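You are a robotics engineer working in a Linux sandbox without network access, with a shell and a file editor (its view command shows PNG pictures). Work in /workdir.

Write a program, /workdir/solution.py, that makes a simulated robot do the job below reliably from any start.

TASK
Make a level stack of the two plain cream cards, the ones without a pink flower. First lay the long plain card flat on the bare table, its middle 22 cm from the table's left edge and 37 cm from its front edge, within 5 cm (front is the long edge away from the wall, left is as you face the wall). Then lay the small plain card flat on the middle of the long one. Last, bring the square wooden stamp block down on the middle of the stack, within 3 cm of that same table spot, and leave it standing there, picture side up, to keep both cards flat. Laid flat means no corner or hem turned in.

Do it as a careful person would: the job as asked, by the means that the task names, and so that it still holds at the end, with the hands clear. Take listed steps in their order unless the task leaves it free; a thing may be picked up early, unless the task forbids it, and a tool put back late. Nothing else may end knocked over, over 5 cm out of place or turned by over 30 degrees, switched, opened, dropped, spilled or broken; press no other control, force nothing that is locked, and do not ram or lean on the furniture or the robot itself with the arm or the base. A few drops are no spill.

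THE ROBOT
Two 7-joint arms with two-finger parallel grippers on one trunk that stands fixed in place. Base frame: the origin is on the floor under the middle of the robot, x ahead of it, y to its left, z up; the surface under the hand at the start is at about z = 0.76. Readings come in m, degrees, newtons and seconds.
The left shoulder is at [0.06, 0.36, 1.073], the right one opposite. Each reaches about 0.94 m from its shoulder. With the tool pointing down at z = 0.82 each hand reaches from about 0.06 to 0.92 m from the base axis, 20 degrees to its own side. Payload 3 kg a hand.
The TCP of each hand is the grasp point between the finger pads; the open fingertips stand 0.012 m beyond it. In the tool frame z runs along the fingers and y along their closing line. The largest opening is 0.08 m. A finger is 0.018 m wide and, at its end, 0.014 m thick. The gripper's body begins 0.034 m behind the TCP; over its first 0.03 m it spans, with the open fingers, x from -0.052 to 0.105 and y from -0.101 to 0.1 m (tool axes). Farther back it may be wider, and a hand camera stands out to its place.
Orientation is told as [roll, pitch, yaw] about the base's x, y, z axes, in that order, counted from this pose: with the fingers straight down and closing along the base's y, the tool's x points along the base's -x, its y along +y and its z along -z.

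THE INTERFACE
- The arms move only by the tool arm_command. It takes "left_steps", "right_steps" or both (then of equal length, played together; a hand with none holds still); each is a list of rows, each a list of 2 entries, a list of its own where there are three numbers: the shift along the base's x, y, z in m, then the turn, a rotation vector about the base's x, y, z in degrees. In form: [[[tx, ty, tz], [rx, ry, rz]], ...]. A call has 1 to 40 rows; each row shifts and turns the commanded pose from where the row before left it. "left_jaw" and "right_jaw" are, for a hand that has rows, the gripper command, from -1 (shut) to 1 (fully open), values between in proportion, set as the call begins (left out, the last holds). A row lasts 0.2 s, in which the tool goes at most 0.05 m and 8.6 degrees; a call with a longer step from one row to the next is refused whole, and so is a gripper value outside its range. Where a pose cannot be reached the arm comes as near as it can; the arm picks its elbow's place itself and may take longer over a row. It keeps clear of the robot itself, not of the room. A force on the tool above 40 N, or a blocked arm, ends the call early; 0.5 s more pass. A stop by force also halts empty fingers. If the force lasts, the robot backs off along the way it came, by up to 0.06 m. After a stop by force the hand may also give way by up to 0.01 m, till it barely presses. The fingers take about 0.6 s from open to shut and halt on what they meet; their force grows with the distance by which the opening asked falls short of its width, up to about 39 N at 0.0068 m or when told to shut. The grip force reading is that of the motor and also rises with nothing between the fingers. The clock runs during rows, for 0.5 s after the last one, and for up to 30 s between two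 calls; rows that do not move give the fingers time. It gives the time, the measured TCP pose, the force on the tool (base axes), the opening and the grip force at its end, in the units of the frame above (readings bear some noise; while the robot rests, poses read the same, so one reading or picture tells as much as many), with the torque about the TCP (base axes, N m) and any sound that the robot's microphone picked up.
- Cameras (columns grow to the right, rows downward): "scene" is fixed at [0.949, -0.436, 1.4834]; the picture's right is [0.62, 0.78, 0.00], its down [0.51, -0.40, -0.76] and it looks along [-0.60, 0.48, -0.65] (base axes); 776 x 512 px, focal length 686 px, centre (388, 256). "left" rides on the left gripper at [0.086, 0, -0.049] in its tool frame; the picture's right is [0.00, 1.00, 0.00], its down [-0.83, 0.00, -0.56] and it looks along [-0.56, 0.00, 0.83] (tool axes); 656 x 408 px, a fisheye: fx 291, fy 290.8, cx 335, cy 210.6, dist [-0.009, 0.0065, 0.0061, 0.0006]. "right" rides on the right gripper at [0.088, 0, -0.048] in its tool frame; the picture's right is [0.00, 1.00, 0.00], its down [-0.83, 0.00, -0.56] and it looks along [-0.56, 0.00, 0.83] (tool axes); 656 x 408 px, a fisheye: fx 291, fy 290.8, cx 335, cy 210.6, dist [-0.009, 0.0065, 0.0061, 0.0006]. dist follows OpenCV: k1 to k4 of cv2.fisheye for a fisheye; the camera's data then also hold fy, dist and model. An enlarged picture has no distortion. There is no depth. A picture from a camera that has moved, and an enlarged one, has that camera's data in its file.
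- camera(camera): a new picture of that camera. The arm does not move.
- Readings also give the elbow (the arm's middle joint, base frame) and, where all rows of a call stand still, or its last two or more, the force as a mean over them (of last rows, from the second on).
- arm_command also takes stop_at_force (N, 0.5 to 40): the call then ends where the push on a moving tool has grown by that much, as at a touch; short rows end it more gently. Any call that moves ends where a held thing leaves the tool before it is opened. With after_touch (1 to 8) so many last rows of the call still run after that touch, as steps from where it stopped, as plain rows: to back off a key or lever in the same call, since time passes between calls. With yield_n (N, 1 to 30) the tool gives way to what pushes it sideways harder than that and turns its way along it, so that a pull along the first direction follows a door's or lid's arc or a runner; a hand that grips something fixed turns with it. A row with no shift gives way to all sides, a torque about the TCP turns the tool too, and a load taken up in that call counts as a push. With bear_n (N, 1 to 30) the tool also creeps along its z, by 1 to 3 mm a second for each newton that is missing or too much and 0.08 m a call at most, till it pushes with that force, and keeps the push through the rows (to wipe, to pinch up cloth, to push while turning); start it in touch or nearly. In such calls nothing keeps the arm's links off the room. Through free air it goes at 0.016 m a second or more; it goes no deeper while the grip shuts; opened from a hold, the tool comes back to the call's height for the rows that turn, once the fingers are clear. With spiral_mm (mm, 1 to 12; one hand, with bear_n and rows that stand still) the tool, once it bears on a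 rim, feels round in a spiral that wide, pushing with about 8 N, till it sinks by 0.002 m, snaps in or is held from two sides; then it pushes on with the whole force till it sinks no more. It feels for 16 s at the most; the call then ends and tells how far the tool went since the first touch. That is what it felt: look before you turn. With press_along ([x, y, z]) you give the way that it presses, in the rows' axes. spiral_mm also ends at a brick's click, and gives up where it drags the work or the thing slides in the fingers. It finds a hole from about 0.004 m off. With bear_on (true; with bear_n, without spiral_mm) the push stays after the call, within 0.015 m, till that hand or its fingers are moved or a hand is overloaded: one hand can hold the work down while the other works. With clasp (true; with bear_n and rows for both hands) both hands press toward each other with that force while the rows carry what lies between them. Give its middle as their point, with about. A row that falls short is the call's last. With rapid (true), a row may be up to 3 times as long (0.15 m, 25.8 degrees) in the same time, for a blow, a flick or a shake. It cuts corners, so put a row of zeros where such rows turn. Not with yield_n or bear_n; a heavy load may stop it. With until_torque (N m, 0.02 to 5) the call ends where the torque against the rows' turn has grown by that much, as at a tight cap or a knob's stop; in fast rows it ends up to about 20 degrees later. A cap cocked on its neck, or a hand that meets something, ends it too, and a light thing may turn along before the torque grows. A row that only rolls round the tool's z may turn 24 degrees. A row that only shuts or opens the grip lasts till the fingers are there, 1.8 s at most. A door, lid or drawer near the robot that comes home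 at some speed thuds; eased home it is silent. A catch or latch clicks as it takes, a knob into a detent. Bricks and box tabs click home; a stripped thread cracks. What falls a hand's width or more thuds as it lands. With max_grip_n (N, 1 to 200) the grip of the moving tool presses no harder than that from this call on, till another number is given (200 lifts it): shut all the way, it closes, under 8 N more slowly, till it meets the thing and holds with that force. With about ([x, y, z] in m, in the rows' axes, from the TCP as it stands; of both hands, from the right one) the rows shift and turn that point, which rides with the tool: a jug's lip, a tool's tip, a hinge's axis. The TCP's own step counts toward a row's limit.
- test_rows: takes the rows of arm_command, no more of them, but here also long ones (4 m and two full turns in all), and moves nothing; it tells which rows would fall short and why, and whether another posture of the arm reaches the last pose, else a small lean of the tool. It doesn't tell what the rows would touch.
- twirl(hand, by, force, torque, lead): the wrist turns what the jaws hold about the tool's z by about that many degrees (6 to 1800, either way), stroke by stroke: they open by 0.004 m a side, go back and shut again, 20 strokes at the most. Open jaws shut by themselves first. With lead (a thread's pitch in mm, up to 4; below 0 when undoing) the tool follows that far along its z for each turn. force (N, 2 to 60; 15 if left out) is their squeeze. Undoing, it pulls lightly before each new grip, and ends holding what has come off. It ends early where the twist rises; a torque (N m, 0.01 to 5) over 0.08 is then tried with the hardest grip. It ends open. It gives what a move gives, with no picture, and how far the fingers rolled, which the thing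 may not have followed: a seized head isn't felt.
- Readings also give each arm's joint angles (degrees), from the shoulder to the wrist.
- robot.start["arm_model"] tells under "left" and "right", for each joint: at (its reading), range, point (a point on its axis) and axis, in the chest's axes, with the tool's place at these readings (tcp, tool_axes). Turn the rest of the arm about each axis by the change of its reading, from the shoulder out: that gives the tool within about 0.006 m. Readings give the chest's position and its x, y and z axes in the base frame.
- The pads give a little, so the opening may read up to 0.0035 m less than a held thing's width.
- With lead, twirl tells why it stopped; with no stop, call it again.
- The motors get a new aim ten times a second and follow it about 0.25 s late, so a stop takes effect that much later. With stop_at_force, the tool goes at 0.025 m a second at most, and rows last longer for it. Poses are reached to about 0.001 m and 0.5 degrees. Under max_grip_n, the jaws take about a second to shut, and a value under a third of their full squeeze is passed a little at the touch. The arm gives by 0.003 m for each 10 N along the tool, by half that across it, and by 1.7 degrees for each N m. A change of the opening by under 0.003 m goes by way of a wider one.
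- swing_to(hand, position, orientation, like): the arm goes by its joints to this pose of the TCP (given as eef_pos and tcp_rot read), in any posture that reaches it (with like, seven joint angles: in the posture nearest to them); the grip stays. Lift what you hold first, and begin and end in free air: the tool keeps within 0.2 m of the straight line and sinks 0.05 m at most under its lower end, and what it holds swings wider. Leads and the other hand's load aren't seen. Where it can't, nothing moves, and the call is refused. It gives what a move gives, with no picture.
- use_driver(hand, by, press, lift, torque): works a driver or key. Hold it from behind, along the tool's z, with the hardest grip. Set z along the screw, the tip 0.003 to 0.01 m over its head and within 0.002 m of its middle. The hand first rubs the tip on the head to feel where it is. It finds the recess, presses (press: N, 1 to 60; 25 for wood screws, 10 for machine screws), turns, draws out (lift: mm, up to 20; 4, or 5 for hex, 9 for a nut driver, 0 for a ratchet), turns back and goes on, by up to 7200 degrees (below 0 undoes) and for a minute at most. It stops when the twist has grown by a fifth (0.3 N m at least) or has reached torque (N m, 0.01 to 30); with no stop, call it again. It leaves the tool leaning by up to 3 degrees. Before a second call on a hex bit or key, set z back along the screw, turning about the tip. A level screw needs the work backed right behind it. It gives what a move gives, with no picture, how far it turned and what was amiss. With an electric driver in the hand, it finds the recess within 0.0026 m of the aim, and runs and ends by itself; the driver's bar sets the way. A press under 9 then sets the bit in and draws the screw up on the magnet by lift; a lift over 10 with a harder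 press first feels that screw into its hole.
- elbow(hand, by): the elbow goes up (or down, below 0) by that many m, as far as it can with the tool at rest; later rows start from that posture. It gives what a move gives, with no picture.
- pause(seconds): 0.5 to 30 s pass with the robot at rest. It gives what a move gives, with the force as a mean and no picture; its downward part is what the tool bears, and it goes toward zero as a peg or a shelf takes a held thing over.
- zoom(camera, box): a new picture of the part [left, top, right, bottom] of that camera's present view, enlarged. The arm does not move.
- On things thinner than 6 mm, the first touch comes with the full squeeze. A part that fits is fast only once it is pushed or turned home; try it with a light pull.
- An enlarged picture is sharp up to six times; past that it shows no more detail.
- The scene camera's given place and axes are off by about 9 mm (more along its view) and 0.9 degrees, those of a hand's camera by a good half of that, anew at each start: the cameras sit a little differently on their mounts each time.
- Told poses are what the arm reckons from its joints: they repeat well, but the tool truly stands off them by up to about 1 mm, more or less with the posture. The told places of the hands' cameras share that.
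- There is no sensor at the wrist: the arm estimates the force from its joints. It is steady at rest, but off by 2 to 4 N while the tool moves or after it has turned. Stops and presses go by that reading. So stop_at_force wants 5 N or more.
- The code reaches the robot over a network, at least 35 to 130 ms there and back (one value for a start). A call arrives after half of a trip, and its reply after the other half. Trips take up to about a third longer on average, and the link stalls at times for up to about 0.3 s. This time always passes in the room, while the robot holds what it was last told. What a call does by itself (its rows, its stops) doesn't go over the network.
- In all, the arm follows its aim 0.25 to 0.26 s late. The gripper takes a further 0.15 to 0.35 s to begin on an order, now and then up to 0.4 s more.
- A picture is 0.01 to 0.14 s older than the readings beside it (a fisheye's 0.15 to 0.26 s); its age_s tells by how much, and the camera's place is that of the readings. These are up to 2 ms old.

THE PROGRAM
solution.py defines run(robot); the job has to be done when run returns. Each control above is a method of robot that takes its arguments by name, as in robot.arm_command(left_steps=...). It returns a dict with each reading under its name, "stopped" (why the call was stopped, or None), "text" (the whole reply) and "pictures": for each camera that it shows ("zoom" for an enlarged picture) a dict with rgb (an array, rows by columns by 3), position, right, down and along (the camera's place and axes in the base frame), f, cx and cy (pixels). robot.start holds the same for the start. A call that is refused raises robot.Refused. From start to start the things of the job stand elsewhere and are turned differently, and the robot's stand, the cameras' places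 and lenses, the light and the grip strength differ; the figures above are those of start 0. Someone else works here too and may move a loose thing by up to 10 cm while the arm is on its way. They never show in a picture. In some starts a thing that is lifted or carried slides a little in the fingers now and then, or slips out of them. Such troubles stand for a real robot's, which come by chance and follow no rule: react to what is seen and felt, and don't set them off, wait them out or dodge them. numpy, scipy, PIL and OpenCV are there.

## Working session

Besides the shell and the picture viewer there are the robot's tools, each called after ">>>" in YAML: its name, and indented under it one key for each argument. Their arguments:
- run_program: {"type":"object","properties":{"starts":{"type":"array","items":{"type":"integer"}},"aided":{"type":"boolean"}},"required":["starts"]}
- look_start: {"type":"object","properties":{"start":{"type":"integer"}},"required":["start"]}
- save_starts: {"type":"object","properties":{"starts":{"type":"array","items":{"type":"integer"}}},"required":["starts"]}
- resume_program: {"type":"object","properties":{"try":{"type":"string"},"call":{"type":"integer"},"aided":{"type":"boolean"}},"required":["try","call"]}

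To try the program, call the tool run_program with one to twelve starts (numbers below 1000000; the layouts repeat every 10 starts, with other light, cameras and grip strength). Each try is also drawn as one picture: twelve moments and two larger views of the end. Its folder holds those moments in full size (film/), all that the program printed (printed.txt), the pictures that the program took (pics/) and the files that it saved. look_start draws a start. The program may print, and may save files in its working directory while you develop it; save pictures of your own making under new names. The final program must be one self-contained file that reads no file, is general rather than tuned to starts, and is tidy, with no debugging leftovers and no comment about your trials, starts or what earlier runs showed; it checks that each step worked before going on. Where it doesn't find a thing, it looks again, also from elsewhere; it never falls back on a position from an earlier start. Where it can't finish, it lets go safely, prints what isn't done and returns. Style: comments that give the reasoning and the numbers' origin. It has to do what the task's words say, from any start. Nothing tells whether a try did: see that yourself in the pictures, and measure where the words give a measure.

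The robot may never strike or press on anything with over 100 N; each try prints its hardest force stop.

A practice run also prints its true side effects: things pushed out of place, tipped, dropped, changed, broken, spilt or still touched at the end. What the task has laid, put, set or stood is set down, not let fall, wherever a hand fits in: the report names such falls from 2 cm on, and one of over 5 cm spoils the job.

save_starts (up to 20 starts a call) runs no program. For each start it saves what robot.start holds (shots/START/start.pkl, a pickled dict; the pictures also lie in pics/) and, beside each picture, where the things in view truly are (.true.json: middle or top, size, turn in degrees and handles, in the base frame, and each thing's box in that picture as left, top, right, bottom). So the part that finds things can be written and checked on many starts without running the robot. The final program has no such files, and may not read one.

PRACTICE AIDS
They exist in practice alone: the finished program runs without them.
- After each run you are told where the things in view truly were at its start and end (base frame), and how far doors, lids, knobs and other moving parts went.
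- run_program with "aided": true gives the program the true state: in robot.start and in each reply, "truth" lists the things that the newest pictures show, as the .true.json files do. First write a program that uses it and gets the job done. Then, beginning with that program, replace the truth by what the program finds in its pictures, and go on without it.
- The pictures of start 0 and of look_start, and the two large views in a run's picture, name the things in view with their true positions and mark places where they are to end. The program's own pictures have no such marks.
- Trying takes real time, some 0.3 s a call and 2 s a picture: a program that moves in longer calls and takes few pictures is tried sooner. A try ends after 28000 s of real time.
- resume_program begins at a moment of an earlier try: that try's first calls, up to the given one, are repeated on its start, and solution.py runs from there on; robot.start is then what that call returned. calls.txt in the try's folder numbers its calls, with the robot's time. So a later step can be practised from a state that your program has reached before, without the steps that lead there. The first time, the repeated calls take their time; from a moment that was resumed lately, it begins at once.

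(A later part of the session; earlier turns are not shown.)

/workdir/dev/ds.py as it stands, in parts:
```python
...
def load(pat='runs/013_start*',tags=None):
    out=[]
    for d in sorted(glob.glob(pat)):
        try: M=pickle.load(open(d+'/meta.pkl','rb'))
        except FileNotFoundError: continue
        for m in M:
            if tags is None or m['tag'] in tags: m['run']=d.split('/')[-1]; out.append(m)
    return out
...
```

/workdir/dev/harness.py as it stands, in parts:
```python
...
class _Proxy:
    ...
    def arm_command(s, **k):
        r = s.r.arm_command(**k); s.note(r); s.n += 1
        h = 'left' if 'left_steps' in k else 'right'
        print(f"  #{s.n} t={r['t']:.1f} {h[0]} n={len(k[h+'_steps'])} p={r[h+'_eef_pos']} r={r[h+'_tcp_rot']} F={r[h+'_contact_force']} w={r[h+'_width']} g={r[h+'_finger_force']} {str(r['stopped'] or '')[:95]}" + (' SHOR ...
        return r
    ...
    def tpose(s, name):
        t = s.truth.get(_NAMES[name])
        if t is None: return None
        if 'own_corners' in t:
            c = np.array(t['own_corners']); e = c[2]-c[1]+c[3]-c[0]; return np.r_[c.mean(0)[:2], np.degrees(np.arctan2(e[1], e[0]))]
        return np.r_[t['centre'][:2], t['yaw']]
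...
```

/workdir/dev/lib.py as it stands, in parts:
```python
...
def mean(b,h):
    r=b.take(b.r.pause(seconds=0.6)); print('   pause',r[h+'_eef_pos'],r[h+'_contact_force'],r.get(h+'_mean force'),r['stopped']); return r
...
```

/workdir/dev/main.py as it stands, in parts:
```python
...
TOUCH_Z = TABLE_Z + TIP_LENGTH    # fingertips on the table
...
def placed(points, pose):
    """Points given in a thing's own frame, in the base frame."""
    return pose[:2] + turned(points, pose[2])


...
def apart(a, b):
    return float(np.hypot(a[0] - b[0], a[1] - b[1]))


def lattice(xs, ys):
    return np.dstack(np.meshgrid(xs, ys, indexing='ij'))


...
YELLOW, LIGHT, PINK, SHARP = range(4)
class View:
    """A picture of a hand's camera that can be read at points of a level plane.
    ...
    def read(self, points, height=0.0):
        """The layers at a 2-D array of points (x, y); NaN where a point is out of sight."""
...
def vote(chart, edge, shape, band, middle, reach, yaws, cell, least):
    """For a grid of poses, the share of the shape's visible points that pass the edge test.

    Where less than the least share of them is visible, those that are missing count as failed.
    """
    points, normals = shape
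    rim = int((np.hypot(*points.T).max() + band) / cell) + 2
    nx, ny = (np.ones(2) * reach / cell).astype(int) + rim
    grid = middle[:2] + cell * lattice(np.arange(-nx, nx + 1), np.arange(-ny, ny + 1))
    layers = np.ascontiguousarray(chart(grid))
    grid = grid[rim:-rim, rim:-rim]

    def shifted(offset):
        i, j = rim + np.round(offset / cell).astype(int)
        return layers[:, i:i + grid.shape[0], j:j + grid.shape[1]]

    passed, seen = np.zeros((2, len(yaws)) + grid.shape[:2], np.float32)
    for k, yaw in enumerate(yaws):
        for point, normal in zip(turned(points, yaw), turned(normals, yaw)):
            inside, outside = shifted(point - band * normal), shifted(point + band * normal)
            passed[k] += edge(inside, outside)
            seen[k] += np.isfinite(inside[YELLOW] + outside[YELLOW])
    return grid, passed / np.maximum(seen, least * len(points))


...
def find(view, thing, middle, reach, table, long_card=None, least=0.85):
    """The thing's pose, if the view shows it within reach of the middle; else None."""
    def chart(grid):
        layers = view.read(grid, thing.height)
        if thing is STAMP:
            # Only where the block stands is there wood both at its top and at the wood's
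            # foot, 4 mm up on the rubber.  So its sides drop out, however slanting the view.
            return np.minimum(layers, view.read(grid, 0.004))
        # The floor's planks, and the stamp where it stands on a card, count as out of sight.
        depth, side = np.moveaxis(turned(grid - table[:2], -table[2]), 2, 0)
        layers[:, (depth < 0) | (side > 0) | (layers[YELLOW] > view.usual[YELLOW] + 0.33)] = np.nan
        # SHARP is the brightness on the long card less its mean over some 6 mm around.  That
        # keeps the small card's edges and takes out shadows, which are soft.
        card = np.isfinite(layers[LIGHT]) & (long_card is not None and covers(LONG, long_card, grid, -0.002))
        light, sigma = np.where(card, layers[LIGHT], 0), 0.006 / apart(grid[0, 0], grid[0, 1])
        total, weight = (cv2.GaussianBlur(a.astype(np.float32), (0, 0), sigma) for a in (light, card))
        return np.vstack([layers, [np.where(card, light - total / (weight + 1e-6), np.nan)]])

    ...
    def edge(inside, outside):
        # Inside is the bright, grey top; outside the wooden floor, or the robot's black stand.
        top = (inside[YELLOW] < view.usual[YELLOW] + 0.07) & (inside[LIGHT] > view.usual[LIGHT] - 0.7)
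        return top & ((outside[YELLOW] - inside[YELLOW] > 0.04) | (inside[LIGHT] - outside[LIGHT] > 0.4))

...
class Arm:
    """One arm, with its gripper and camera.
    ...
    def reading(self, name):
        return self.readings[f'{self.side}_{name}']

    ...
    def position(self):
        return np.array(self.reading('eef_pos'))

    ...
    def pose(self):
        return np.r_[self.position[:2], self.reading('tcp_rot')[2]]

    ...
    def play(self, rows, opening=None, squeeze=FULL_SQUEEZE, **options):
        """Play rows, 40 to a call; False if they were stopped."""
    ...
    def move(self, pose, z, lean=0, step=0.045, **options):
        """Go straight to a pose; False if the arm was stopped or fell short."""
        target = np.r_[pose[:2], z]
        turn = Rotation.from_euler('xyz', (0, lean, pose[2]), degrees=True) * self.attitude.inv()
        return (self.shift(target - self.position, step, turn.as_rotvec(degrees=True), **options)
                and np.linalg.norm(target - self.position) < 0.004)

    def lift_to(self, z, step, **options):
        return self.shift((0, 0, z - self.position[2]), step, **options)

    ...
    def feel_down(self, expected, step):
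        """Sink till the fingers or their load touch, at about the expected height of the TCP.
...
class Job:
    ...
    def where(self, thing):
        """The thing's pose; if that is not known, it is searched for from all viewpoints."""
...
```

```bash
cd /workdir && cat dev/ds.py dev/show.py; sed -n '/STEP lay_small/,/STEP move_stamp/p' runs/017_start16/log.txt | cut -c1-250
```

```text
import pickle,glob,numpy as np,cv2,sys
from PIL import Image
def load(pat='runs/013_start*',tags=None):
    out=[]
    for d in sorted(glob.glob(pat)):
        try: M=pickle.load(open(d+'/meta.pkl','rb'))
        except FileNotFoundError: continue
        for m in M:
            if tags is None or m['tag'] in tags: m['run']=d.split('/')[-1]; out.append(m)
    return out
def tpose(m,n):
    t=m['truth'].get(n)
    if t is None: return None
    if 'own_corners' in t:
        c=np.array(t['own_corners']); e=c[2]-c[1]+c[3]-c[0]; return np.r_[c.mean(0)[:2],np.arctan2(e[1],e[0])]
    return np.r_[t['centre'][:2],np.radians(t['yaw'])]
def grid(ims,cols,out='/tmp/m.png'):
    ims=[np.dstack([i]*3) if i.ndim==2 else i for i in ims]
    h=max(i.shape[0] for i in ims)+2; w=max(i.shape[1] for i in ims)+2
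    M=np.zeros((h*((len(ims)+cols-1)//cols),w*cols,3),'u1')
    for k,i in enumerate(ims): M[(k//cols)*h:(k//cols)*h+i.shape[0],(k%cols)*w:(k%cols)*w+i.shape[1]]=i
    Image.fromarray(M).save(out)
import pickle,sys,numpy as np
from PIL import Image,ImageDraw
# show.py cols width run:tag[:k] ...
cols,w=int(sys.argv[1]),int(sys.argv[2]); ims=[]
for a in sys.argv[3:]:
    d,tags=a.split(':'); M=pickle.load(open(d+'/meta.pkl','rb'))
    for m in M:
        if m['tag'] in tags.split(','):
            i=Image.fromarray(np.asarray(m['pic']['rgb'])); i=i.resize((w,int(i.height*w/i.width))); ImageDraw.Draw(i).text((3,3),d.split('/')[-1]+' '+m['tag']+' '+m['hand'],fill=(255,0,0)); ims.append(i)
h=max(i.height for i in ims); M=Image.new('RGB',(w*cols,h*((len(ims)+cols-1)//cols)))
for k,i in enumerate(ims): M.paste(i,((k%cols)*w,(k//cols)*h))
M.save('/tmp/m.png')
STEP lay_small
  #27 t=46.8 l n=10 p=[0.3769, -0.181, 0.8792] r=[0.1, 0.1, -7.5] F=[1.3, -1.7, 0.9] w=0.0801 g=0.2 
  #28 camera left
      SEE ok small card reach=0.13 s=1.00 p=[ 0.4   -0.18  -6.861] err=[-0.   0.4  0.1] 
  #29 t=48.9 l n=2 p=[0.3995, -0.1792, 0.8073] r=[-0.1, 0.2, -6.9] F=[0.2, -2.1, 1.7] w=0.0759 g=0.0 
  #30 t=50.9 l n=7 p=[0.4006, -0.1797, 0.7772] r=[0.2, -0.2, -6.9] F=[0.3, 0.6, 0.5] w=0.0759 g=0.1 
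  #31 t=54.3 l n=22 p=[0.4006, -0.1798, 0.7722] r=[0.1, -0.1, -6.9] F=[-0.9, 0.7, -0.8] w=0.0759 g=0.0 stopped in row 14 (left hand): the force on the tool changed by as much as was asked; the comma
  #32 camera left
      SEE ok small card reach=0.01 s=0.96 p=[ 0.4   -0.18  -6.722] err=[ 0.4 -0.4  0.2] 
  #33 t=58.7 l n=6 p=[0.4005, -0.1799, 0.7722] r=[0.1, -0.1, -6.9] F=[-1.7, -0.9, -0.9] w=0.072 g=0.0 stopped in row 6 (left hand): the held thing left the tool; the commanded pose is now the measu
  #34 t=60.3 l n=4 p=[0.4005, -0.1799, 0.7723] r=[0.1, -0.1, -6.9] F=[-1.5, -1.4, -1.1] w=0.0801 g=0.0 
  #35 t=61.9 l n=5 p=[0.4007, -0.1795, 0.8218] r=[0.1, -0.2, -6.9] F=[-2.0, -1.1, -1.2] w=0.0801 g=0.1 
  #36 t=63.4 l n=4 p=[0.4001, -0.1803, 0.8793] r=[0.1, 20.0, -7.2] F=[-1.6, -0.4, -1.1] w=0.0801 g=0.1 
  #37 camera left
      SEE ok small card reach=0.13 s=1.00 p=[ 0.4   -0.179 -6.281] err=[-0.2  0.8  0.6] 
STEP lay_small
  #38 t=65.5 l n=4 p=[0.3803, -0.1765, 0.88] r=[-0.3, -0.2, -6.0] F=[-0.7, -1.3, -2.2] w=0.0801 g=0.0 
  #39 camera left
      SEE ok small card reach=0.13 s=1.00 p=[ 0.4   -0.179 -6.727] err=[-0.4  0.6  0.2] 
  #40 t=67.0 l n=2 p=[0.3991, -0.1804, 0.809] r=[0.0, 0.0, -6.6] F=[-1.3, -1.1, -0.5] w=0.0759 g=0.2 
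  #41 t=69.1 l n=7 p=[0.4006, -0.1791, 0.7748] r=[0.1, 0.1, -7.0] F=[-1.3, 0.5, -0.9] w=0.0759 g=0.1 
  #42 t=71.7 l n=19 p=[0.4002, -0.1789, 0.7718] r=[0.0, 0.0, -7.0] F=[0.7, -1.0, -0.5] w=0.0759 g=0.1 stopped in row 10 (left hand): the force on the tool changed by as much as was asked; the comma
  #43 camera left
      SEE ok small card reach=0.01 s=0.93 p=[ 0.4   -0.18  -6.389] err=[0.1 0.1 0.5] 
  #44 t=76.0 l n=6 p=[0.4001, -0.179, 0.7718] r=[0.0, 0.0, -7.0] F=[-1.1, -0.8, -0.7] w=0.0567 g=1.8 
  #45 t=77.4 l n=4 p=[0.4005, -0.1792, 0.7836] r=[0.0, 0.0, -7.0] F=[1.6, -2.0, -0.3] w=0.0567 g=1.1 
  #46 t=82.0 l n=20 p=[0.6282, 0.1306, 0.7841] r=[0.0, 0.3, 0.1] F=[0.2, -0.5, 0.5] w=0.0564 g=1.8 
  #47 t=83.5 l n=4 p=[0.6281, 0.1308, 0.7739] r=[0.1, 0.3, 0.1] F=[0.7, -0.3, 0.0] w=0.0564 g=1.8 
  #48 t=85.3 l n=4 p=[0.6281, 0.1307, 0.7738] r=[0.1, 0.3, 0.1] F=[0.4, -0.5, 0.0] w=0.0796 g=0.0 
  #49 t=86.9 l n=5 p=[0.6279, 0.1306, 0.8218] r=[0.1, 0.3, 0.1] F=[-0.7, -0.1, -0.6] w=0.0796 g=0.0 
  #50 t=88.3 l n=4 p=[0.6283, 0.1307, 0.8798] r=[0.1, 19.9, 0.0] F=[-0.5, 0.7, -0.7] w=0.0796 g=0.0 
  #51 camera left
      SEE ok long card reach=0.13 s=1.00 p=[ 0.628  0.131 -0.088] err=[0.2 0.7 0.2] 
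      SEE ok small card reach=0.13 s=1.00 p=[0.627 0.131 0.733] err=[-1.1  0.7  0.4] 
STEP move_stamp [0.62781322 0.13129098 0.7327472 ]
```

```bash
cd /workdir && python - <<'E'
import pickle, numpy as np, cv2
ims=[]
for s in (12,13,16,14):
    M=pickle.load(open(f'runs/017_start{s}/meta.pkl','rb'))
    m=[m for m in M if m['tag']=='move_stamp' and m['pos'][2]<0.82]
    m=m[-1] if s!=14 else m[3]
    print(s,m['n'],m['hand'],m['pos'],m['rpy'])
    ims.append(np.asarray(m['pic']['rgb'],np.uint8))
cv2.imwrite('/tmp/m.png',np.vstack([np.hstack(ims[:2]),np.hstack(ims[2:])])[...,::-1])
E
```

```text
12 165 left [0.3312, -0.2727, 0.8074] [0.5, 0.2, 27.1]
13 169 right [0.3711, -0.3164, 0.8077] [-0.2, 11.1, 22.0]
16 175 left [0.3805, -0.1292, 0.8066] [0.3, 0.1, 1.3]
14 82 left [0.4428, -0.1218, 0.807] [0.0, -0.4, 2.4]
```

View /tmp/m.png

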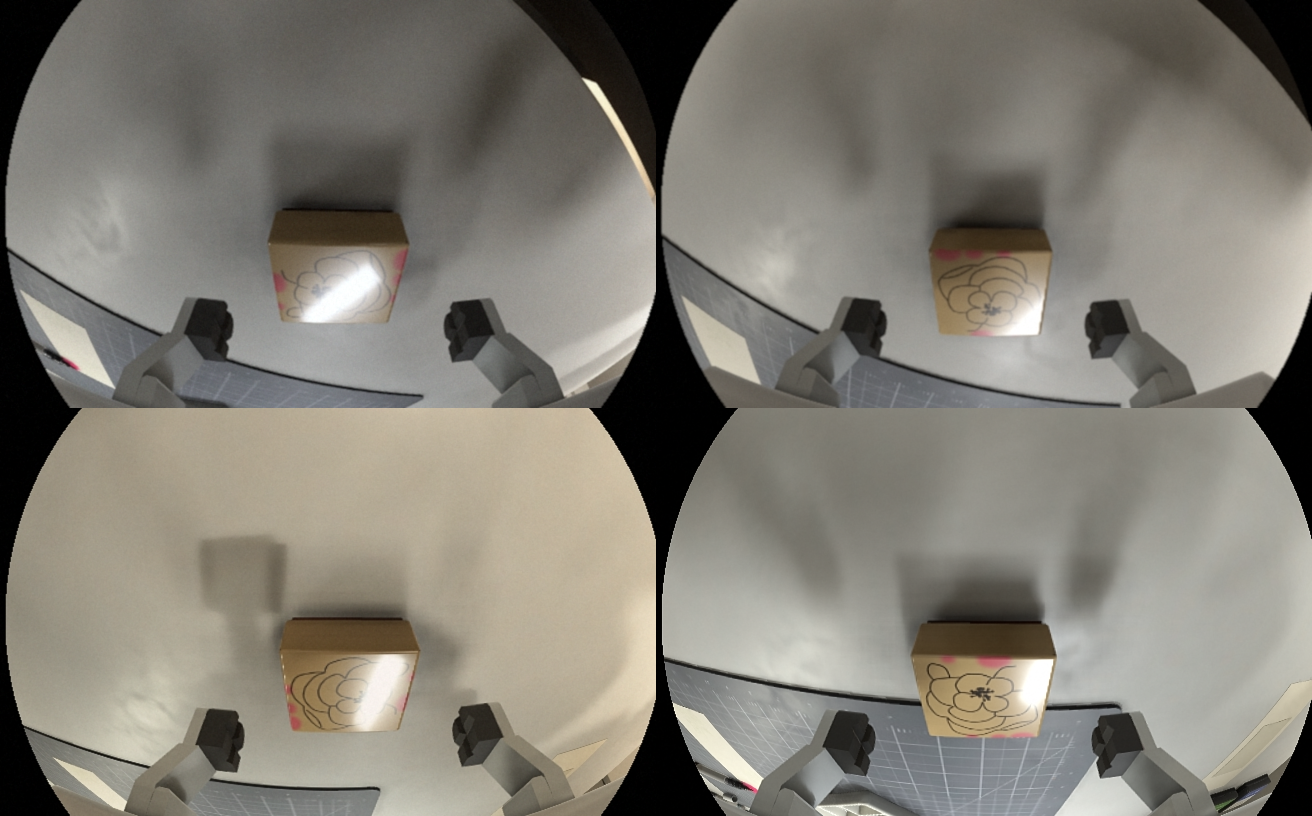

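```bash
cd /workdir && python - <<'E'
import pickle, numpy as np, cv2
M=pickle.load(open('runs/017_start16/meta.pkl','rb'))
ims=[]
for m in M:
    if m['n'] in (32,37,43,51):
        im=np.asarray(m['pic']['rgb'],np.uint8)[130:400,170:500].astype(float)
        lo,hi=np.percentile(im,[15,99.5]); im=np.clip((im-lo)/(hi-lo)*255,0,255).astype('u1')
        ims.append(cv2.resize(im,None,fx=2,fy=2,interpolation=cv2.INTER_CUBIC))
cv2.imwrite('/tmp/m.png',np.vstack([np.hstack(ims[:2]),np.hstack(ims[2:])])[...,::-1])
E
grep -n "^ *33 \|^33" runs/017_start16/calls.txt | cut -c1-600; ls runs/017_start16
```

```text
33:33 58.7 s arm_command
calls.txt
film
film.png
log.txt
meta.pkl
pics
printed.txt
solution.py
```

View /tmp/m.png

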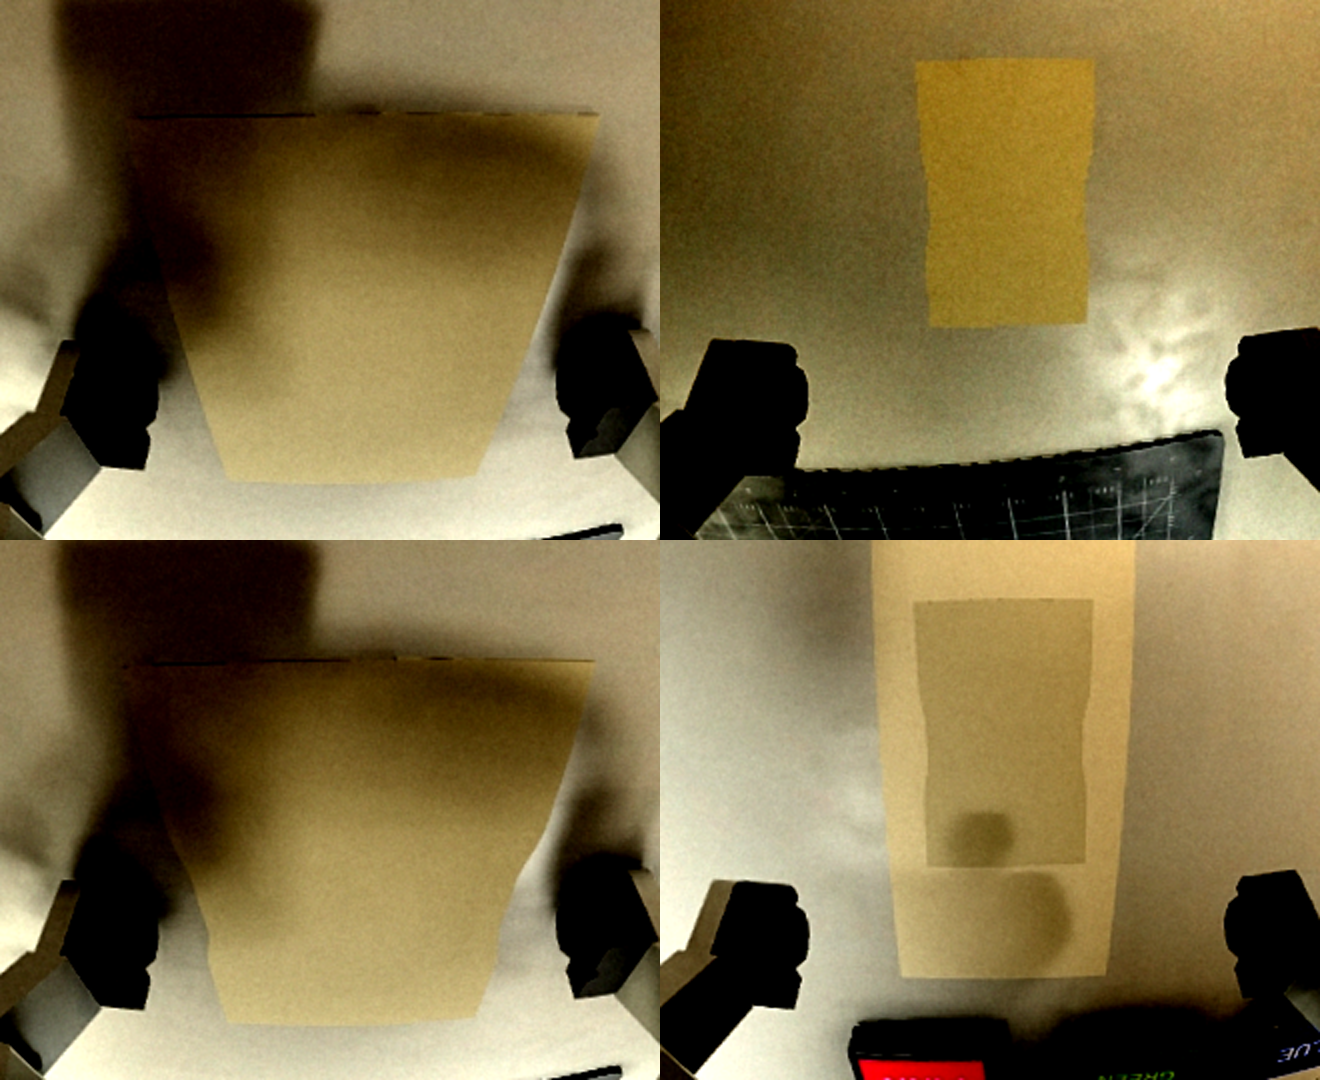

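```bash
cd /workdir && cat > solution.py <<'E'
STILL=[[0,0,0],[0,0,0]]
def run(robot):
    def p(r): print(r['t'], r['left_eef_pos'], r['left_contact_force'], r['left_width'], r['left_finger_force'], r['stopped'])
    r=robot.arm_command(left_steps=[STILL]*1,left_jaw=2*0.058/0.08-1,max_grip_n=1); p(r); print(r['text'][:900])
    for i in range(5):
        r=robot.arm_command(left_steps=[STILL]*1); p(r)
E
```

```text
(no output)
```

>>> resume_program:
  try: "runs/017_start16"
  call: 32
  aided: true

```text
start 16: the program ran to its end; ended at 64 s after 6 calls; force stops 0; side effects: none; picture: runs/018_start16/film.png
truly, at the start (base frame, m): blank card middle [0.42, -0.02, 0.76], its own corners [[0.311, 0.02, 0.76], [0.314, -0.068, 0.76], [0.529, -0.061, 0.76], [0.526, 0.028, 0.76]], 100% lying open; table left side top [0.63, 0.13, 0.76], turned -90.0 degrees; paper offcut middle [0.4, -0.18, 0.76], its own corners [[0.354, -0.144, 0.76], [0.347, -0.204, 0.76], [0.446, -0.216, 0.76], [0.453, -0.156, 0.76]], 100% lying open; rose rubber stamp middle [0.293, -0.375, 0.771], turned -132.0 degrees; green ink pad lid middle [0.812, 0.19, 0.774], turned -94.0 degrees; porcelain palette middle [0.729, -0.316, 0.771], turned -55.0 degrees; green ink pad middle [0.812, 0.19, 0.767], turned -94.0 degrees; blue ink pad lid middle [0.812, 0.285, 0.774], turned -88.0 degrees; blue ink pad middle [0.812, 0.285, 0.767], turned -88.0 degrees; pink ink pad lid middle [0.812, 0.095, 0.774], turned -87.0 degrees; pink ink pad middle [0.812, 0.095, 0.767], turned -87.0 degrees; cutting mat middle [0.751, -0.4, 0.761], turned -90.0 degrees; stamped flower card middle [0.693, -0.472, 0.763], its own corners [[0.585, -0.428, 0.763], [0.586, -0.517, 0.763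], [0.802, -0.515, 0.763], [0.801, -0.427, 0.763]], 100% lying open; white lamp head middle [0.846, -0.016, 1.188], turned to -0.0 degrees (shut 0.0, open 35.0); orange ink cap middle [0.975, 0.212, 0.822], turned -85.0 degrees; purple ink cap middle [0.975, 0.178, 0.822], turned -88.0 degrees
truly, at the end (base frame, m): blank card middle [0.628, 0.131, 0.76], its own corners [[0.52, 0.175, 0.76], [0.52, 0.087, 0.76], [0.736, 0.086, 0.76], [0.736, 0.174, 0.76]], 100% lying open; table left side top [0.63, 0.13, 0.76], turned -90.0 degrees; paper offcut middle [0.4, -0.18, 0.76], its own corners [[0.354, -0.144, 0.76], [0.347, -0.203, 0.76], [0.446, -0.216, 0.76], [0.453, -0.156, 0.76]], 100% lying open; rose rubber stamp middle [0.293, -0.375, 0.771], turned -132.0 degrees; porcelain palette middle [0.729, -0.316, 0.771], turned -55.0 degrees; stamped flower card middle [0.693, -0.472, 0.763], its own corners [[0.585, -0.428, 0.763], [0.586, -0.517, 0.763], [0.802, -0.515, 0.763], [0.801, -0.427, 0.763]], 100% lying open; cutting mat middle [0.751, -0.4, 0.761], turned -90.0 degrees
truly, parts that move: white lamp head turns from 0 (shut) to 35 (open) degrees: -0 at the start, -0 to -0 on the way, -0 at the end
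58.6 [0.4005, -0.1796, 0.7723] [-1.8, -1.4, -1.0] 0.0554 2.4 stopped in row 1 (left hand): the held thing left the tool; the commanded pose is now the measured one
t: 58.6
left_eef_pos: [0.4005, -0.1796, 0.7723]
left_tcp_rot: [0.1, -0.1, -6.8]
left_contact_force: [-1.8, -1.4, -1.0]
left_mean force: [-1.51, -1.35, -1.0]
left_torque: [0.04, -0.4, 0.23]
left_width: 0.0554
left_finger_force: 2.4
left_joint angles: [35.3, 44.8, 23.3, 104.2, -28.1, 36.8, 68.6]
left_elbow: [0.2671, 0.1739, 1.244]
right_eef_pos: [0.3797, -0.5939, 0.9992]
right_tcp_rot: [-0.1, 19.9, 0.3]
right_contact_force: [-0.1, 1.6, 0.0]
right_mean force: [0.01, 1.53, -0.08]
right_torque: [0.0, 0.08, 0.12]
right_width: 0.0801
right_finger_force: 0.0
right_joint angles: [-11.5, -11.6, -19.7, 139.9, -14.9, 69.2, -23.0]
right_elbow: [0.0669, -0.3901, 1.398]
left joints allow a turn about the tool's z of: [290.0, -100.0]
chest position: [0.0, 0.0002, 1.0729]
chest axes: [[1.0, 0.0, 0.0], [0.0, 1.0, 0.0], [0.0, 0.0, 1.0]]
stopped in row 1 (left hand): the held thing left the tool; the comman
59.9 [0.4005, -0.1796, 0.7723] [-1.4, -1.3, -1.1] 0.0572 2.5 None
61.2 [0.4004, -0.1796, 0.7723] [-1.3, -1.3, -1.1] 0.058 0.1 None
62.1 [0.4004, -0.1796, 0.7723] [-1.4, -1.2, -1.1] 0.058 0.0 None
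62.9 [0.4004, -0.1796, 0.7723] [-1.5, -1.3, -1.2] 0.058 0.1 None
63.7 [0.4005, -0.1796, 0.7723] [-1.5, -1.4, -0.6] 0.058 0.1 None
```

```bash
cd /workdir && cat > dev/e20.py <<'E'

def run(robot):
    a = Arm(robot, 'left'); a.readings.update(robot.arm_command(left_steps=[STILL]))
    p0 = a.pose.copy(); out = []
    def rep(tag): out.append(f"{tag} t={a.readings['t']} z={a.position[2]} Fz={a.reading('contact_force')[2]} w={a.reading('width')} g={a.reading('finger_force')} {(a.readings['stopped'] or '')[30:60]}")
    # free air first
    a.lift_to(TOUCH_Z+0.01, 0.003)
    for sq in (1, 200):
        a.play([STILL], 0.076); a.play([STILL], 0.058, sq); rep(f'air {sq}'); a.play([STILL]); rep('   ')
    for dx, (pre, w, sq) in zip((-0.033, -0.011, 0.011, 0.033), TRIALS):
        p = np.r_[placed((dx, 0), p0), p0[2]]
        a.move(p, TOUCH_Z+0.005, opening=pre); a.feel_down(TOUCH_Z, 0.0006); rep(f'touch {dx}')
        a.play([STILL], w, sq); rep(f'  close {pre} {w} {sq}')
        for i in range(2): a.play([STILL]); rep('     ')
        a.play([STILL]*2, 0.076); a.lift_to(TOUCH_Z+0.005, 0.003)
    print('\n'.join(out))
E
(cat dev/main.py dev/e20.py; echo "TRIALS=[(.076,.058,1),(.076,.060,1),(.068,.058,1),(.076,.0605,200)]") > solution.py
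```

```text
(no output)
```

>>> resume_program:
  try: "runs/017_start16"
  call: 32
  aided: true

```text
start 16: the program ran to its end; ended at 106 s after 36 calls; force stops 0; side effects: none; picture: runs/019_start16/film.png
truly, at the start (base frame, m): blank card middle [0.42, -0.02, 0.76], its own corners [[0.311, 0.02, 0.76], [0.314, -0.068, 0.76], [0.529, -0.061, 0.76], [0.526, 0.028, 0.76]], 100% lying open; table left side top [0.63, 0.13, 0.76], turned -90.0 degrees; paper offcut middle [0.4, -0.18, 0.76], its own corners [[0.354, -0.144, 0.76], [0.347, -0.204, 0.76], [0.446, -0.216, 0.76], [0.453, -0.156, 0.76]], 100% lying open; rose rubber stamp middle [0.293, -0.375, 0.771], turned -132.0 degrees; green ink pad lid middle [0.812, 0.19, 0.774], turned -94.0 degrees; porcelain palette middle [0.729, -0.316, 0.771], turned -55.0 degrees; green ink pad middle [0.812, 0.19, 0.767], turned -94.0 degrees; blue ink pad lid middle [0.812, 0.285, 0.774], turned -88.0 degrees; blue ink pad middle [0.812, 0.285, 0.767], turned -88.0 degrees; pink ink pad lid middle [0.812, 0.095, 0.774], turned -87.0 degrees; pink ink pad middle [0.812, 0.095, 0.767], turned -87.0 degrees; cutting mat middle [0.751, -0.4, 0.761], turned -90.0 degrees; stamped flower card middle [0.693, -0.472, 0.763], its own corners [[0.585, -0.428, 0.763], [0.586, -0.517, 0.763], [0.802, -0.515, 0.763], [0.801, -0.427, 0.763]], 100% lying open; white lamp head middle [0.846, -0.016, 1.188], turned to -0.0 degrees (shut 0.0, open 35.0); orange ink cap middle [0.975, 0.212, 0.822], turned -85.0 degrees; purple ink cap middle [0.975, 0.178, 0.822], turned -88.0 degrees
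truly, at the end (base frame, m): blank card middle [0.628, 0.131, 0.76], its own corners [[0.52, 0.175, 0.76], [0.52, 0.087, 0.76], [0.736, 0.086, 0.76], [0.736, 0.174, 0.76]], 100% lying open; table left side top [0.63, 0.13, 0.76], turned -90.0 degrees; paper offcut middle [0.399, -0.18, 0.76], its own corners [[0.354, -0.144, 0.76], [0.346, -0.203, 0.76], [0.445, -0.216, 0.76], [0.453, -0.156, 0.76]], 100% lying open; rose rubber stamp middle [0.293, -0.375, 0.771], turned -132.0 degrees; porcelain palette middle [0.729, -0.316, 0.771], turned -55.0 degrees; cutting mat middle [0.751, -0.4, 0.761], turned -90.0 degrees; stamped flower card middle [0.693, -0.472, 0.763], its own corners [[0.585, -0.428, 0.763], [0.586, -0.517, 0.763], [0.802, -0.515, 0.763], [0.801, -0.427, 0.763]], 100% lying open
truly, parts that move: white lamp head turns from 0 (shut) to 35 (open) degrees: -0 at the start, -0 to -0 on the way, -0 at the end
air 1 t=60.7 z=0.7817 Fz=-2.3 w=0.058 g=0.1 
    t=61.5 z=0.7817 Fz=-2.4 w=0.058 g=0.0 
air 200 t=64.0 z=0.7817 Fz=-1.6 w=0.058 g=0.1 
    t=65.0 z=0.7817 Fz=-1.7 w=0.058 g=0.0 
touch -0.033 t=69.5 z=0.7722 Fz=2.0 w=0.0759 g=0.0  the force on the tool changed
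  close 0.076 0.058 1 t=72.1 z=0.7722 Fz=1.1 w=0.0616 g=1.2 
      t=72.9 z=0.7722 Fz=1.4 w=0.0616 g=0.7 
      t=73.7 z=0.7722 Fz=1.6 w=0.0616 g=1.3 
touch -0.011 t=80.0 z=0.772 Fz=0.5 w=0.0764 g=0.0  the force on the tool changed
  close 0.076 0.06 1 t=81.9 z=0.7723 Fz=0.7 w=0.0608 g=2.2 
      t=82.7 z=0.7724 Fz=1.3 w=0.0608 g=2.2 
      t=83.5 z=0.7724 Fz=1.3 w=0.0608 g=1.9 
touch 0.011 t=90.4 z=0.772 Fz=0.3 w=0.0679 g=0.1  the force on the tool changed
  close 0.068 0.058 1 t=92.2 z=0.7722 Fz=-0.1 w=0.0593 g=2.2 
      t=93.0 z=0.7722 Fz=-0.7 w=0.0593 g=2.1 
      t=93.8 z=0.7722 Fz=-0.6 w=0.0593 g=2.6 
touch 0.033 t=100.4 z=0.772 Fz=0.1 w=0.0762 g=0.1  the force on the tool changed
  close 0.076 0.0605 200 t=101.6 z=0.7721 Fz=0.1 w=0.0608 g=1.1 
      t=102.4 z=0.7721 Fz=-0.6 w=0.0606 g=1.0 
      t=103.2 z=0.7721 Fz=-0.3 w=0.0606 g=1.4
```

```bash
cd /workdir && cat > dev/t5.py <<'E'
import sys; sys.path.insert(0,'dev')
import numpy as np, main as M, ds
from scipy.spatial.transform import Rotation
def view(m): return M.View(m['pic'], np.array(m['pos']), Rotation.from_euler('xyz', m['rpy'], degrees=True), m['w'], m.get('mount', np.zeros(6)))
def tp(m,n):
    p=ds.tpose(m,n); return None if p is None else np.r_[p[:2],np.degrees(p[2])]
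if __name__=='__main__':
    D=ds.load('runs/01[367]_start*'); print(len(D))
    rows=[]; seen=set()
    for m in D:
        key=(m['run'],m['hand'],tuple(np.round(m['pos'],2)),round(m['rpy'][1]/5))
        if key in seen: continue
        seen.add(key)
        v=view(m); out=[]
        for n,th in (('rose rubber stamp',M.STAMP),('blank card',M.LONG),('paper offcut',M.SMALL)):
            p=tp(m,n)
            if p is None or M.apart(p,m['pos'])>0.15: continue
            g=M.placed(M.lattice(np.linspace(-.4,.4,12)*th.size[0],np.linspace(-.4,.4,12)*th.size[1]),p)
            L=v.read(g,th.height); ok=np.isfinite(L[0])
            if ok.mean()<0.5: continue
            y=L[0][ok]-v.usual[0]; l=np.exp(L[1][ok])-3
            rows.append((n,m['run'],m.get('n'),y,l,np.exp(v.usual[1])))
    for n in ('rose rubber stamp','blank card','paper offcut'):
        R=[r for r in rows if r[0]==n]; y=np.concatenate([r[3] for r in R]); l=np.concatenate([r[4] for r in R]); rel=np.concatenate([np.log(r[4]/r[5]) for r in R])
        print(n,len(R))
        for lo,hi in ((0,120),(120,160),(160,180),(180,200),(200,210),(210,220),(220,230),(230,240),(240,256)):
            k=(l>=lo)&(l<hi)
            if k.sum(): print('  light',lo,hi,k.sum(),'yellow pct',np.percentile(y[k],[2,10,50,90]).round(2),'rel',np.percentile(rel[k],[10,50,90]).round(2))
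    print('usual light',np.percentile([r[5] for r in rows],[0,10,50,90,100]))
E
python dev/t5.py
```

```text
584
rose rubber stamp 125
  light 0 120 12356 yellow pct [-0.03  0.21  0.37  0.41] rel [-0.59 -0.3  -0.09]
  light 120 160 4735 yellow pct [-0.17 -0.    0.34  0.38] rel [-0.25 -0.09  0.26]
  light 160 180 341 yellow pct [-0.19 -0.06  0.04  0.24] rel [0.03 0.29 0.63]
  light 180 200 181 yellow pct [-0.09 -0.04  0.03  0.13] rel [0.19 0.38 0.74]
  light 200 210 67 yellow pct [-0.09 -0.05  0.01  0.09] rel [0.33 0.46 0.78]
  light 210 220 44 yellow pct [-0.11 -0.09 -0.04  0.04] rel [0.3  0.69 0.8 ]
  light 220 230 32 yellow pct [-0.2  -0.12 -0.04  0.04] rel [0.33 0.71 1.07]
  light 230 240 41 yellow pct [-0.25 -0.13 -0.07  0.02] rel [0.5  0.91 1.16]
  light 240 256 114 yellow pct [-0.16 -0.16 -0.08 -0.03] rel [0.45 0.68 0.98]
blank card 157
  light 0 120 3709 yellow pct [-0.04 -0.01  0.03  0.25] rel [-0.79 -0.26 -0.01]
  light 120 160 8134 yellow pct [-0.05 -0.01  0.07  0.1 ] rel [-0.13 -0.03  0.15]
  light 160 180 5741 yellow pct [-0.04  0.    0.07  0.09] rel [-0.05  0.01  0.16]
  light 180 200 3234 yellow pct [-0.04  0.    0.07  0.08] rel [-0.02  0.1   0.19]
  light 200 210 925 yellow pct [-0.01  0.06  0.07  0.08] rel [-0.    0.09  0.2 ]
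  light 210 220 603 yellow pct [-0.    0.06  0.07  0.08] rel [0.03 0.12 0.2 ]
  light 220 230 220 yellow pct [-0.    0.05  0.07  0.07] rel [0.08 0.18 0.23]
  light 230 240 41 yellow pct [-0.01 -0.01  0.06  0.07] rel [0.21 0.22 0.26]
  light 240 256 1 yellow pct [0.03 0.03 0.03 0.03] rel [0.25 0.25 0.25]
paper offcut 118
  light 0 120 5557 yellow pct [-0.02  0.01  0.07  0.34] rel [-0.6  -0.24  0.03]
  light 120 160 9277 yellow pct [-0.    0.02  0.08  0.1 ] rel [-0.09 -0.01  0.18]
  light 160 180 1878 yellow pct [0.01 0.05 0.08 0.1 ] rel [-0.04 -0.    0.08]
  light 180 200 167 yellow pct [0.08 0.08 0.09 0.09] rel [-0.    0.05  0.06]
usual light [ 61.34965134 106.48286896 139.89730072 171.70521698 208.97450256]
```

```bash
cd /workdir && cp dev/main.py dev/main_v1.py && python - <<'E'
s=open('dev/main.py').read()
s=s.replace("""            passed[k] += edge(inside, outside)
            seen[k] += np.isfinite(inside[YELLOW] + outside[YELLOW])
""","""            passes = edge(inside, outside)
            passed[k] += passes
            # The lamp's glare on a glossy top hides its colour, so such a point is not visible.
            seen[k] += passes | (inside[LIGHT] < outside[LIGHT] + 0.1)
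""")
s=s.replace("""            return np.minimum(layers, view.read(grid, 0.004))
""","""            foot = view.read(grid, 0.004)
            return np.where(np.isnan(layers) | (layers[YELLOW] < foot[YELLOW]), layers, foot)
""")
open('dev/main.py','w').write(s)
E
cat > dev/t6.py <<'E'
import sys; sys.path.insert(0,'dev')
import numpy as np, importlib, ds
from multiprocessing import Pool
from scipy.spatial.transform import Rotation
import main_v1 as A, main as B
def view(M,m): return M.View(m['pic'], np.array(m['pos']), Rotation.from_euler('xyz', m['rpy'], degrees=True), m['w'], m.get('mount', np.zeros(6)))
def tp(m,n):
    p=ds.tpose(m,n); return None if p is None else np.r_[p[:2],np.degrees(p[2])]
def sc(M,v,th,mid,reach,least,table):
    last={}; m0=M.match
    def mm(*a,**k): last['r']=m0(*a,**k); return last['r']
    M.match=mm
    try: M.find(v,getattr(M,th),mid,reach,table,None,least)
    finally: M.match=m0
    return last['r']
def one(m):
    p=tp(m,'rose rubber stamp'); g=m['truth'].get('table left side')
    if p is None or g is None or B.apart(p,m['pos'])>0.13 or m['w']<0.07: return None
    table=np.r_[g['top'][0]-.37,g['top'][1]+.22,0]; out=[m['run'],m.get('n'),m['tag'],m['pos'][2],B.apart(p,m['pos'])]
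    for M in (A,B):
        v=view(M,m)
        for least in (0.85,0.5):
            q,s=sc(M,v,'STAMP',p,0.01,least,table); out+= [float(s),B.apart(q,p)*1000]
    return out
if __name__=='__main__':
    D=ds.load(sys.argv[1]); seen=set(); E=[]
    for m in D:
        key=(m['run'],m['hand'],tuple(np.round(m['pos'],2)),round(m['rpy'][1]/5))
        if key not in seen: seen.add(key); E.append(m)
    R=[r for r in Pool(4).map(one,E) if r]
    print(len(R))
    for r in sorted(R,key=lambda r:r[5])[:25]: print(*r[:3],np.round(r[3:],2))
    a=np.array([r[5:] for r in R]); print(np.percentile(a,[0,5,50,95,100],axis=0).round(2))
E
nproc; time python dev/t6.py 'runs/01[67]_start*'
```

```text
2
67
016_start19 32 lay_small [0.77 0.08 0.1  6.74 0.17 6.53 0.1  6.74 0.17 8.54]
017_start18 44 move_stamp [ 0.81  0.07  0.42 17.84  0.42 17.84  0.49 18.1   0.81 20.41]
017_start11 32 lay_small [0.77 0.12 0.44 3.08 0.75 3.44 0.44 3.08 0.75 3.44]
017_start12 45 move_stamp [ 0.81  0.06  0.5  11.86  0.5  11.86  0.67 13.79  0.67 13.77]
017_start12 53 move_stamp [0.81 0.   0.58 2.98 0.58 2.98 0.64 3.08 0.8  1.61]
017_start16 70 move_stamp [0.81 0.   0.62 4.29 0.62 4.29 0.74 4.12 0.88 1.84]
017_start13 57 move_stamp [0.81 0.   0.67 2.72 0.67 2.72 0.78 2.88 0.94 2.17]
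017_start14 82 move_stamp [0.81 0.   0.71 3.21 0.71 3.21 0.78 2.91 1.   2.56]
017_start14 45 move_stamp [0.81 0.   0.75 4.69 0.75 4.69 0.88 5.07 1.   3.87]
017_start18 61 move_stamp [0.88 0.   0.75 1.43 0.75 1.43 0.93 1.7  0.95 1.84]
016_start19 28 lay_small [0.88 0.1  0.79 2.19 0.79 2.19 0.81 1.36 0.79 1.12]
017_start13 45 move_stamp [0.81 0.   0.79 2.92 0.79 2.92 0.88 2.41 0.9  2.26]
017_start14 57 move_stamp [0.81 0.   0.79 4.57 0.79 4.57 0.88 3.99 1.   3.4 ]
017_start15 2  [1.   0.08 0.88 9.11 0.88 9.11 0.95 9.24 0.95 9.24]
017_start18 51 move_stamp [0.81 0.   0.88 0.36 0.88 0.36 1.   0.37 1.   0.37]
017_start11 44 move_stamp [0.81 0.   0.92 1.3  0.92 1.3  0.96 1.08 0.96 1.06]
017_start16 68 move_stamp [0.88 0.   0.92 0.76 0.92 0.76 0.96 0.48 0.96 0.48]
017_start17 59 move_stamp [0.81 0.   0.92 2.49 0.92 2.49 1.   1.7  1.   1.25]
017_start18 63 move_stamp [0.81 0.   0.96 1.62 0.96 1.62 1.   1.84 1.   1.83]
016_start10 43 move_stamp [0.88 0.01 1.   2.93 1.   2.93 1.   2.93 1.   2.93]
016_start10 45 move_stamp [0.81 0.   1.   3.56 1.   3.56 1.   3.55 1.   3.55]
016_start10 54 move_stamp [0.88 0.   1.   2.4  1.   2.4  1.   2.41 1.   2.41]
016_start10 57 move_stamp [0.88 0.   1.   1.09 1.   1.09 1.   1.08 1.   1.08]
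016_start10 59 move_stamp [0.81 0.   1.   2.32 1.   2.32 1.   2.33 1.   2.42]
016_start19 2  [1.   0.05 1.   7.41 1.   7.41 1.   7.75 1.   7.78]
[[ 0.1   0.26  0.17  0.26  0.1   0.3   0.17  0.3 ]
 [ 0.52  0.45  0.6   0.45  0.65  0.44  0.79  0.44]
 [ 1.    2.49  1.    2.49  1.    2.41  1.    1.9 ]
 [ 1.    8.29  1.    8.29  1.    8.36  1.    8.59]
 [ 1.   17.84  1.   17.84  1.   18.1   1.   20.41]]
real	0m5.176s
user	0m8.220s
sys	0m0.587s
```

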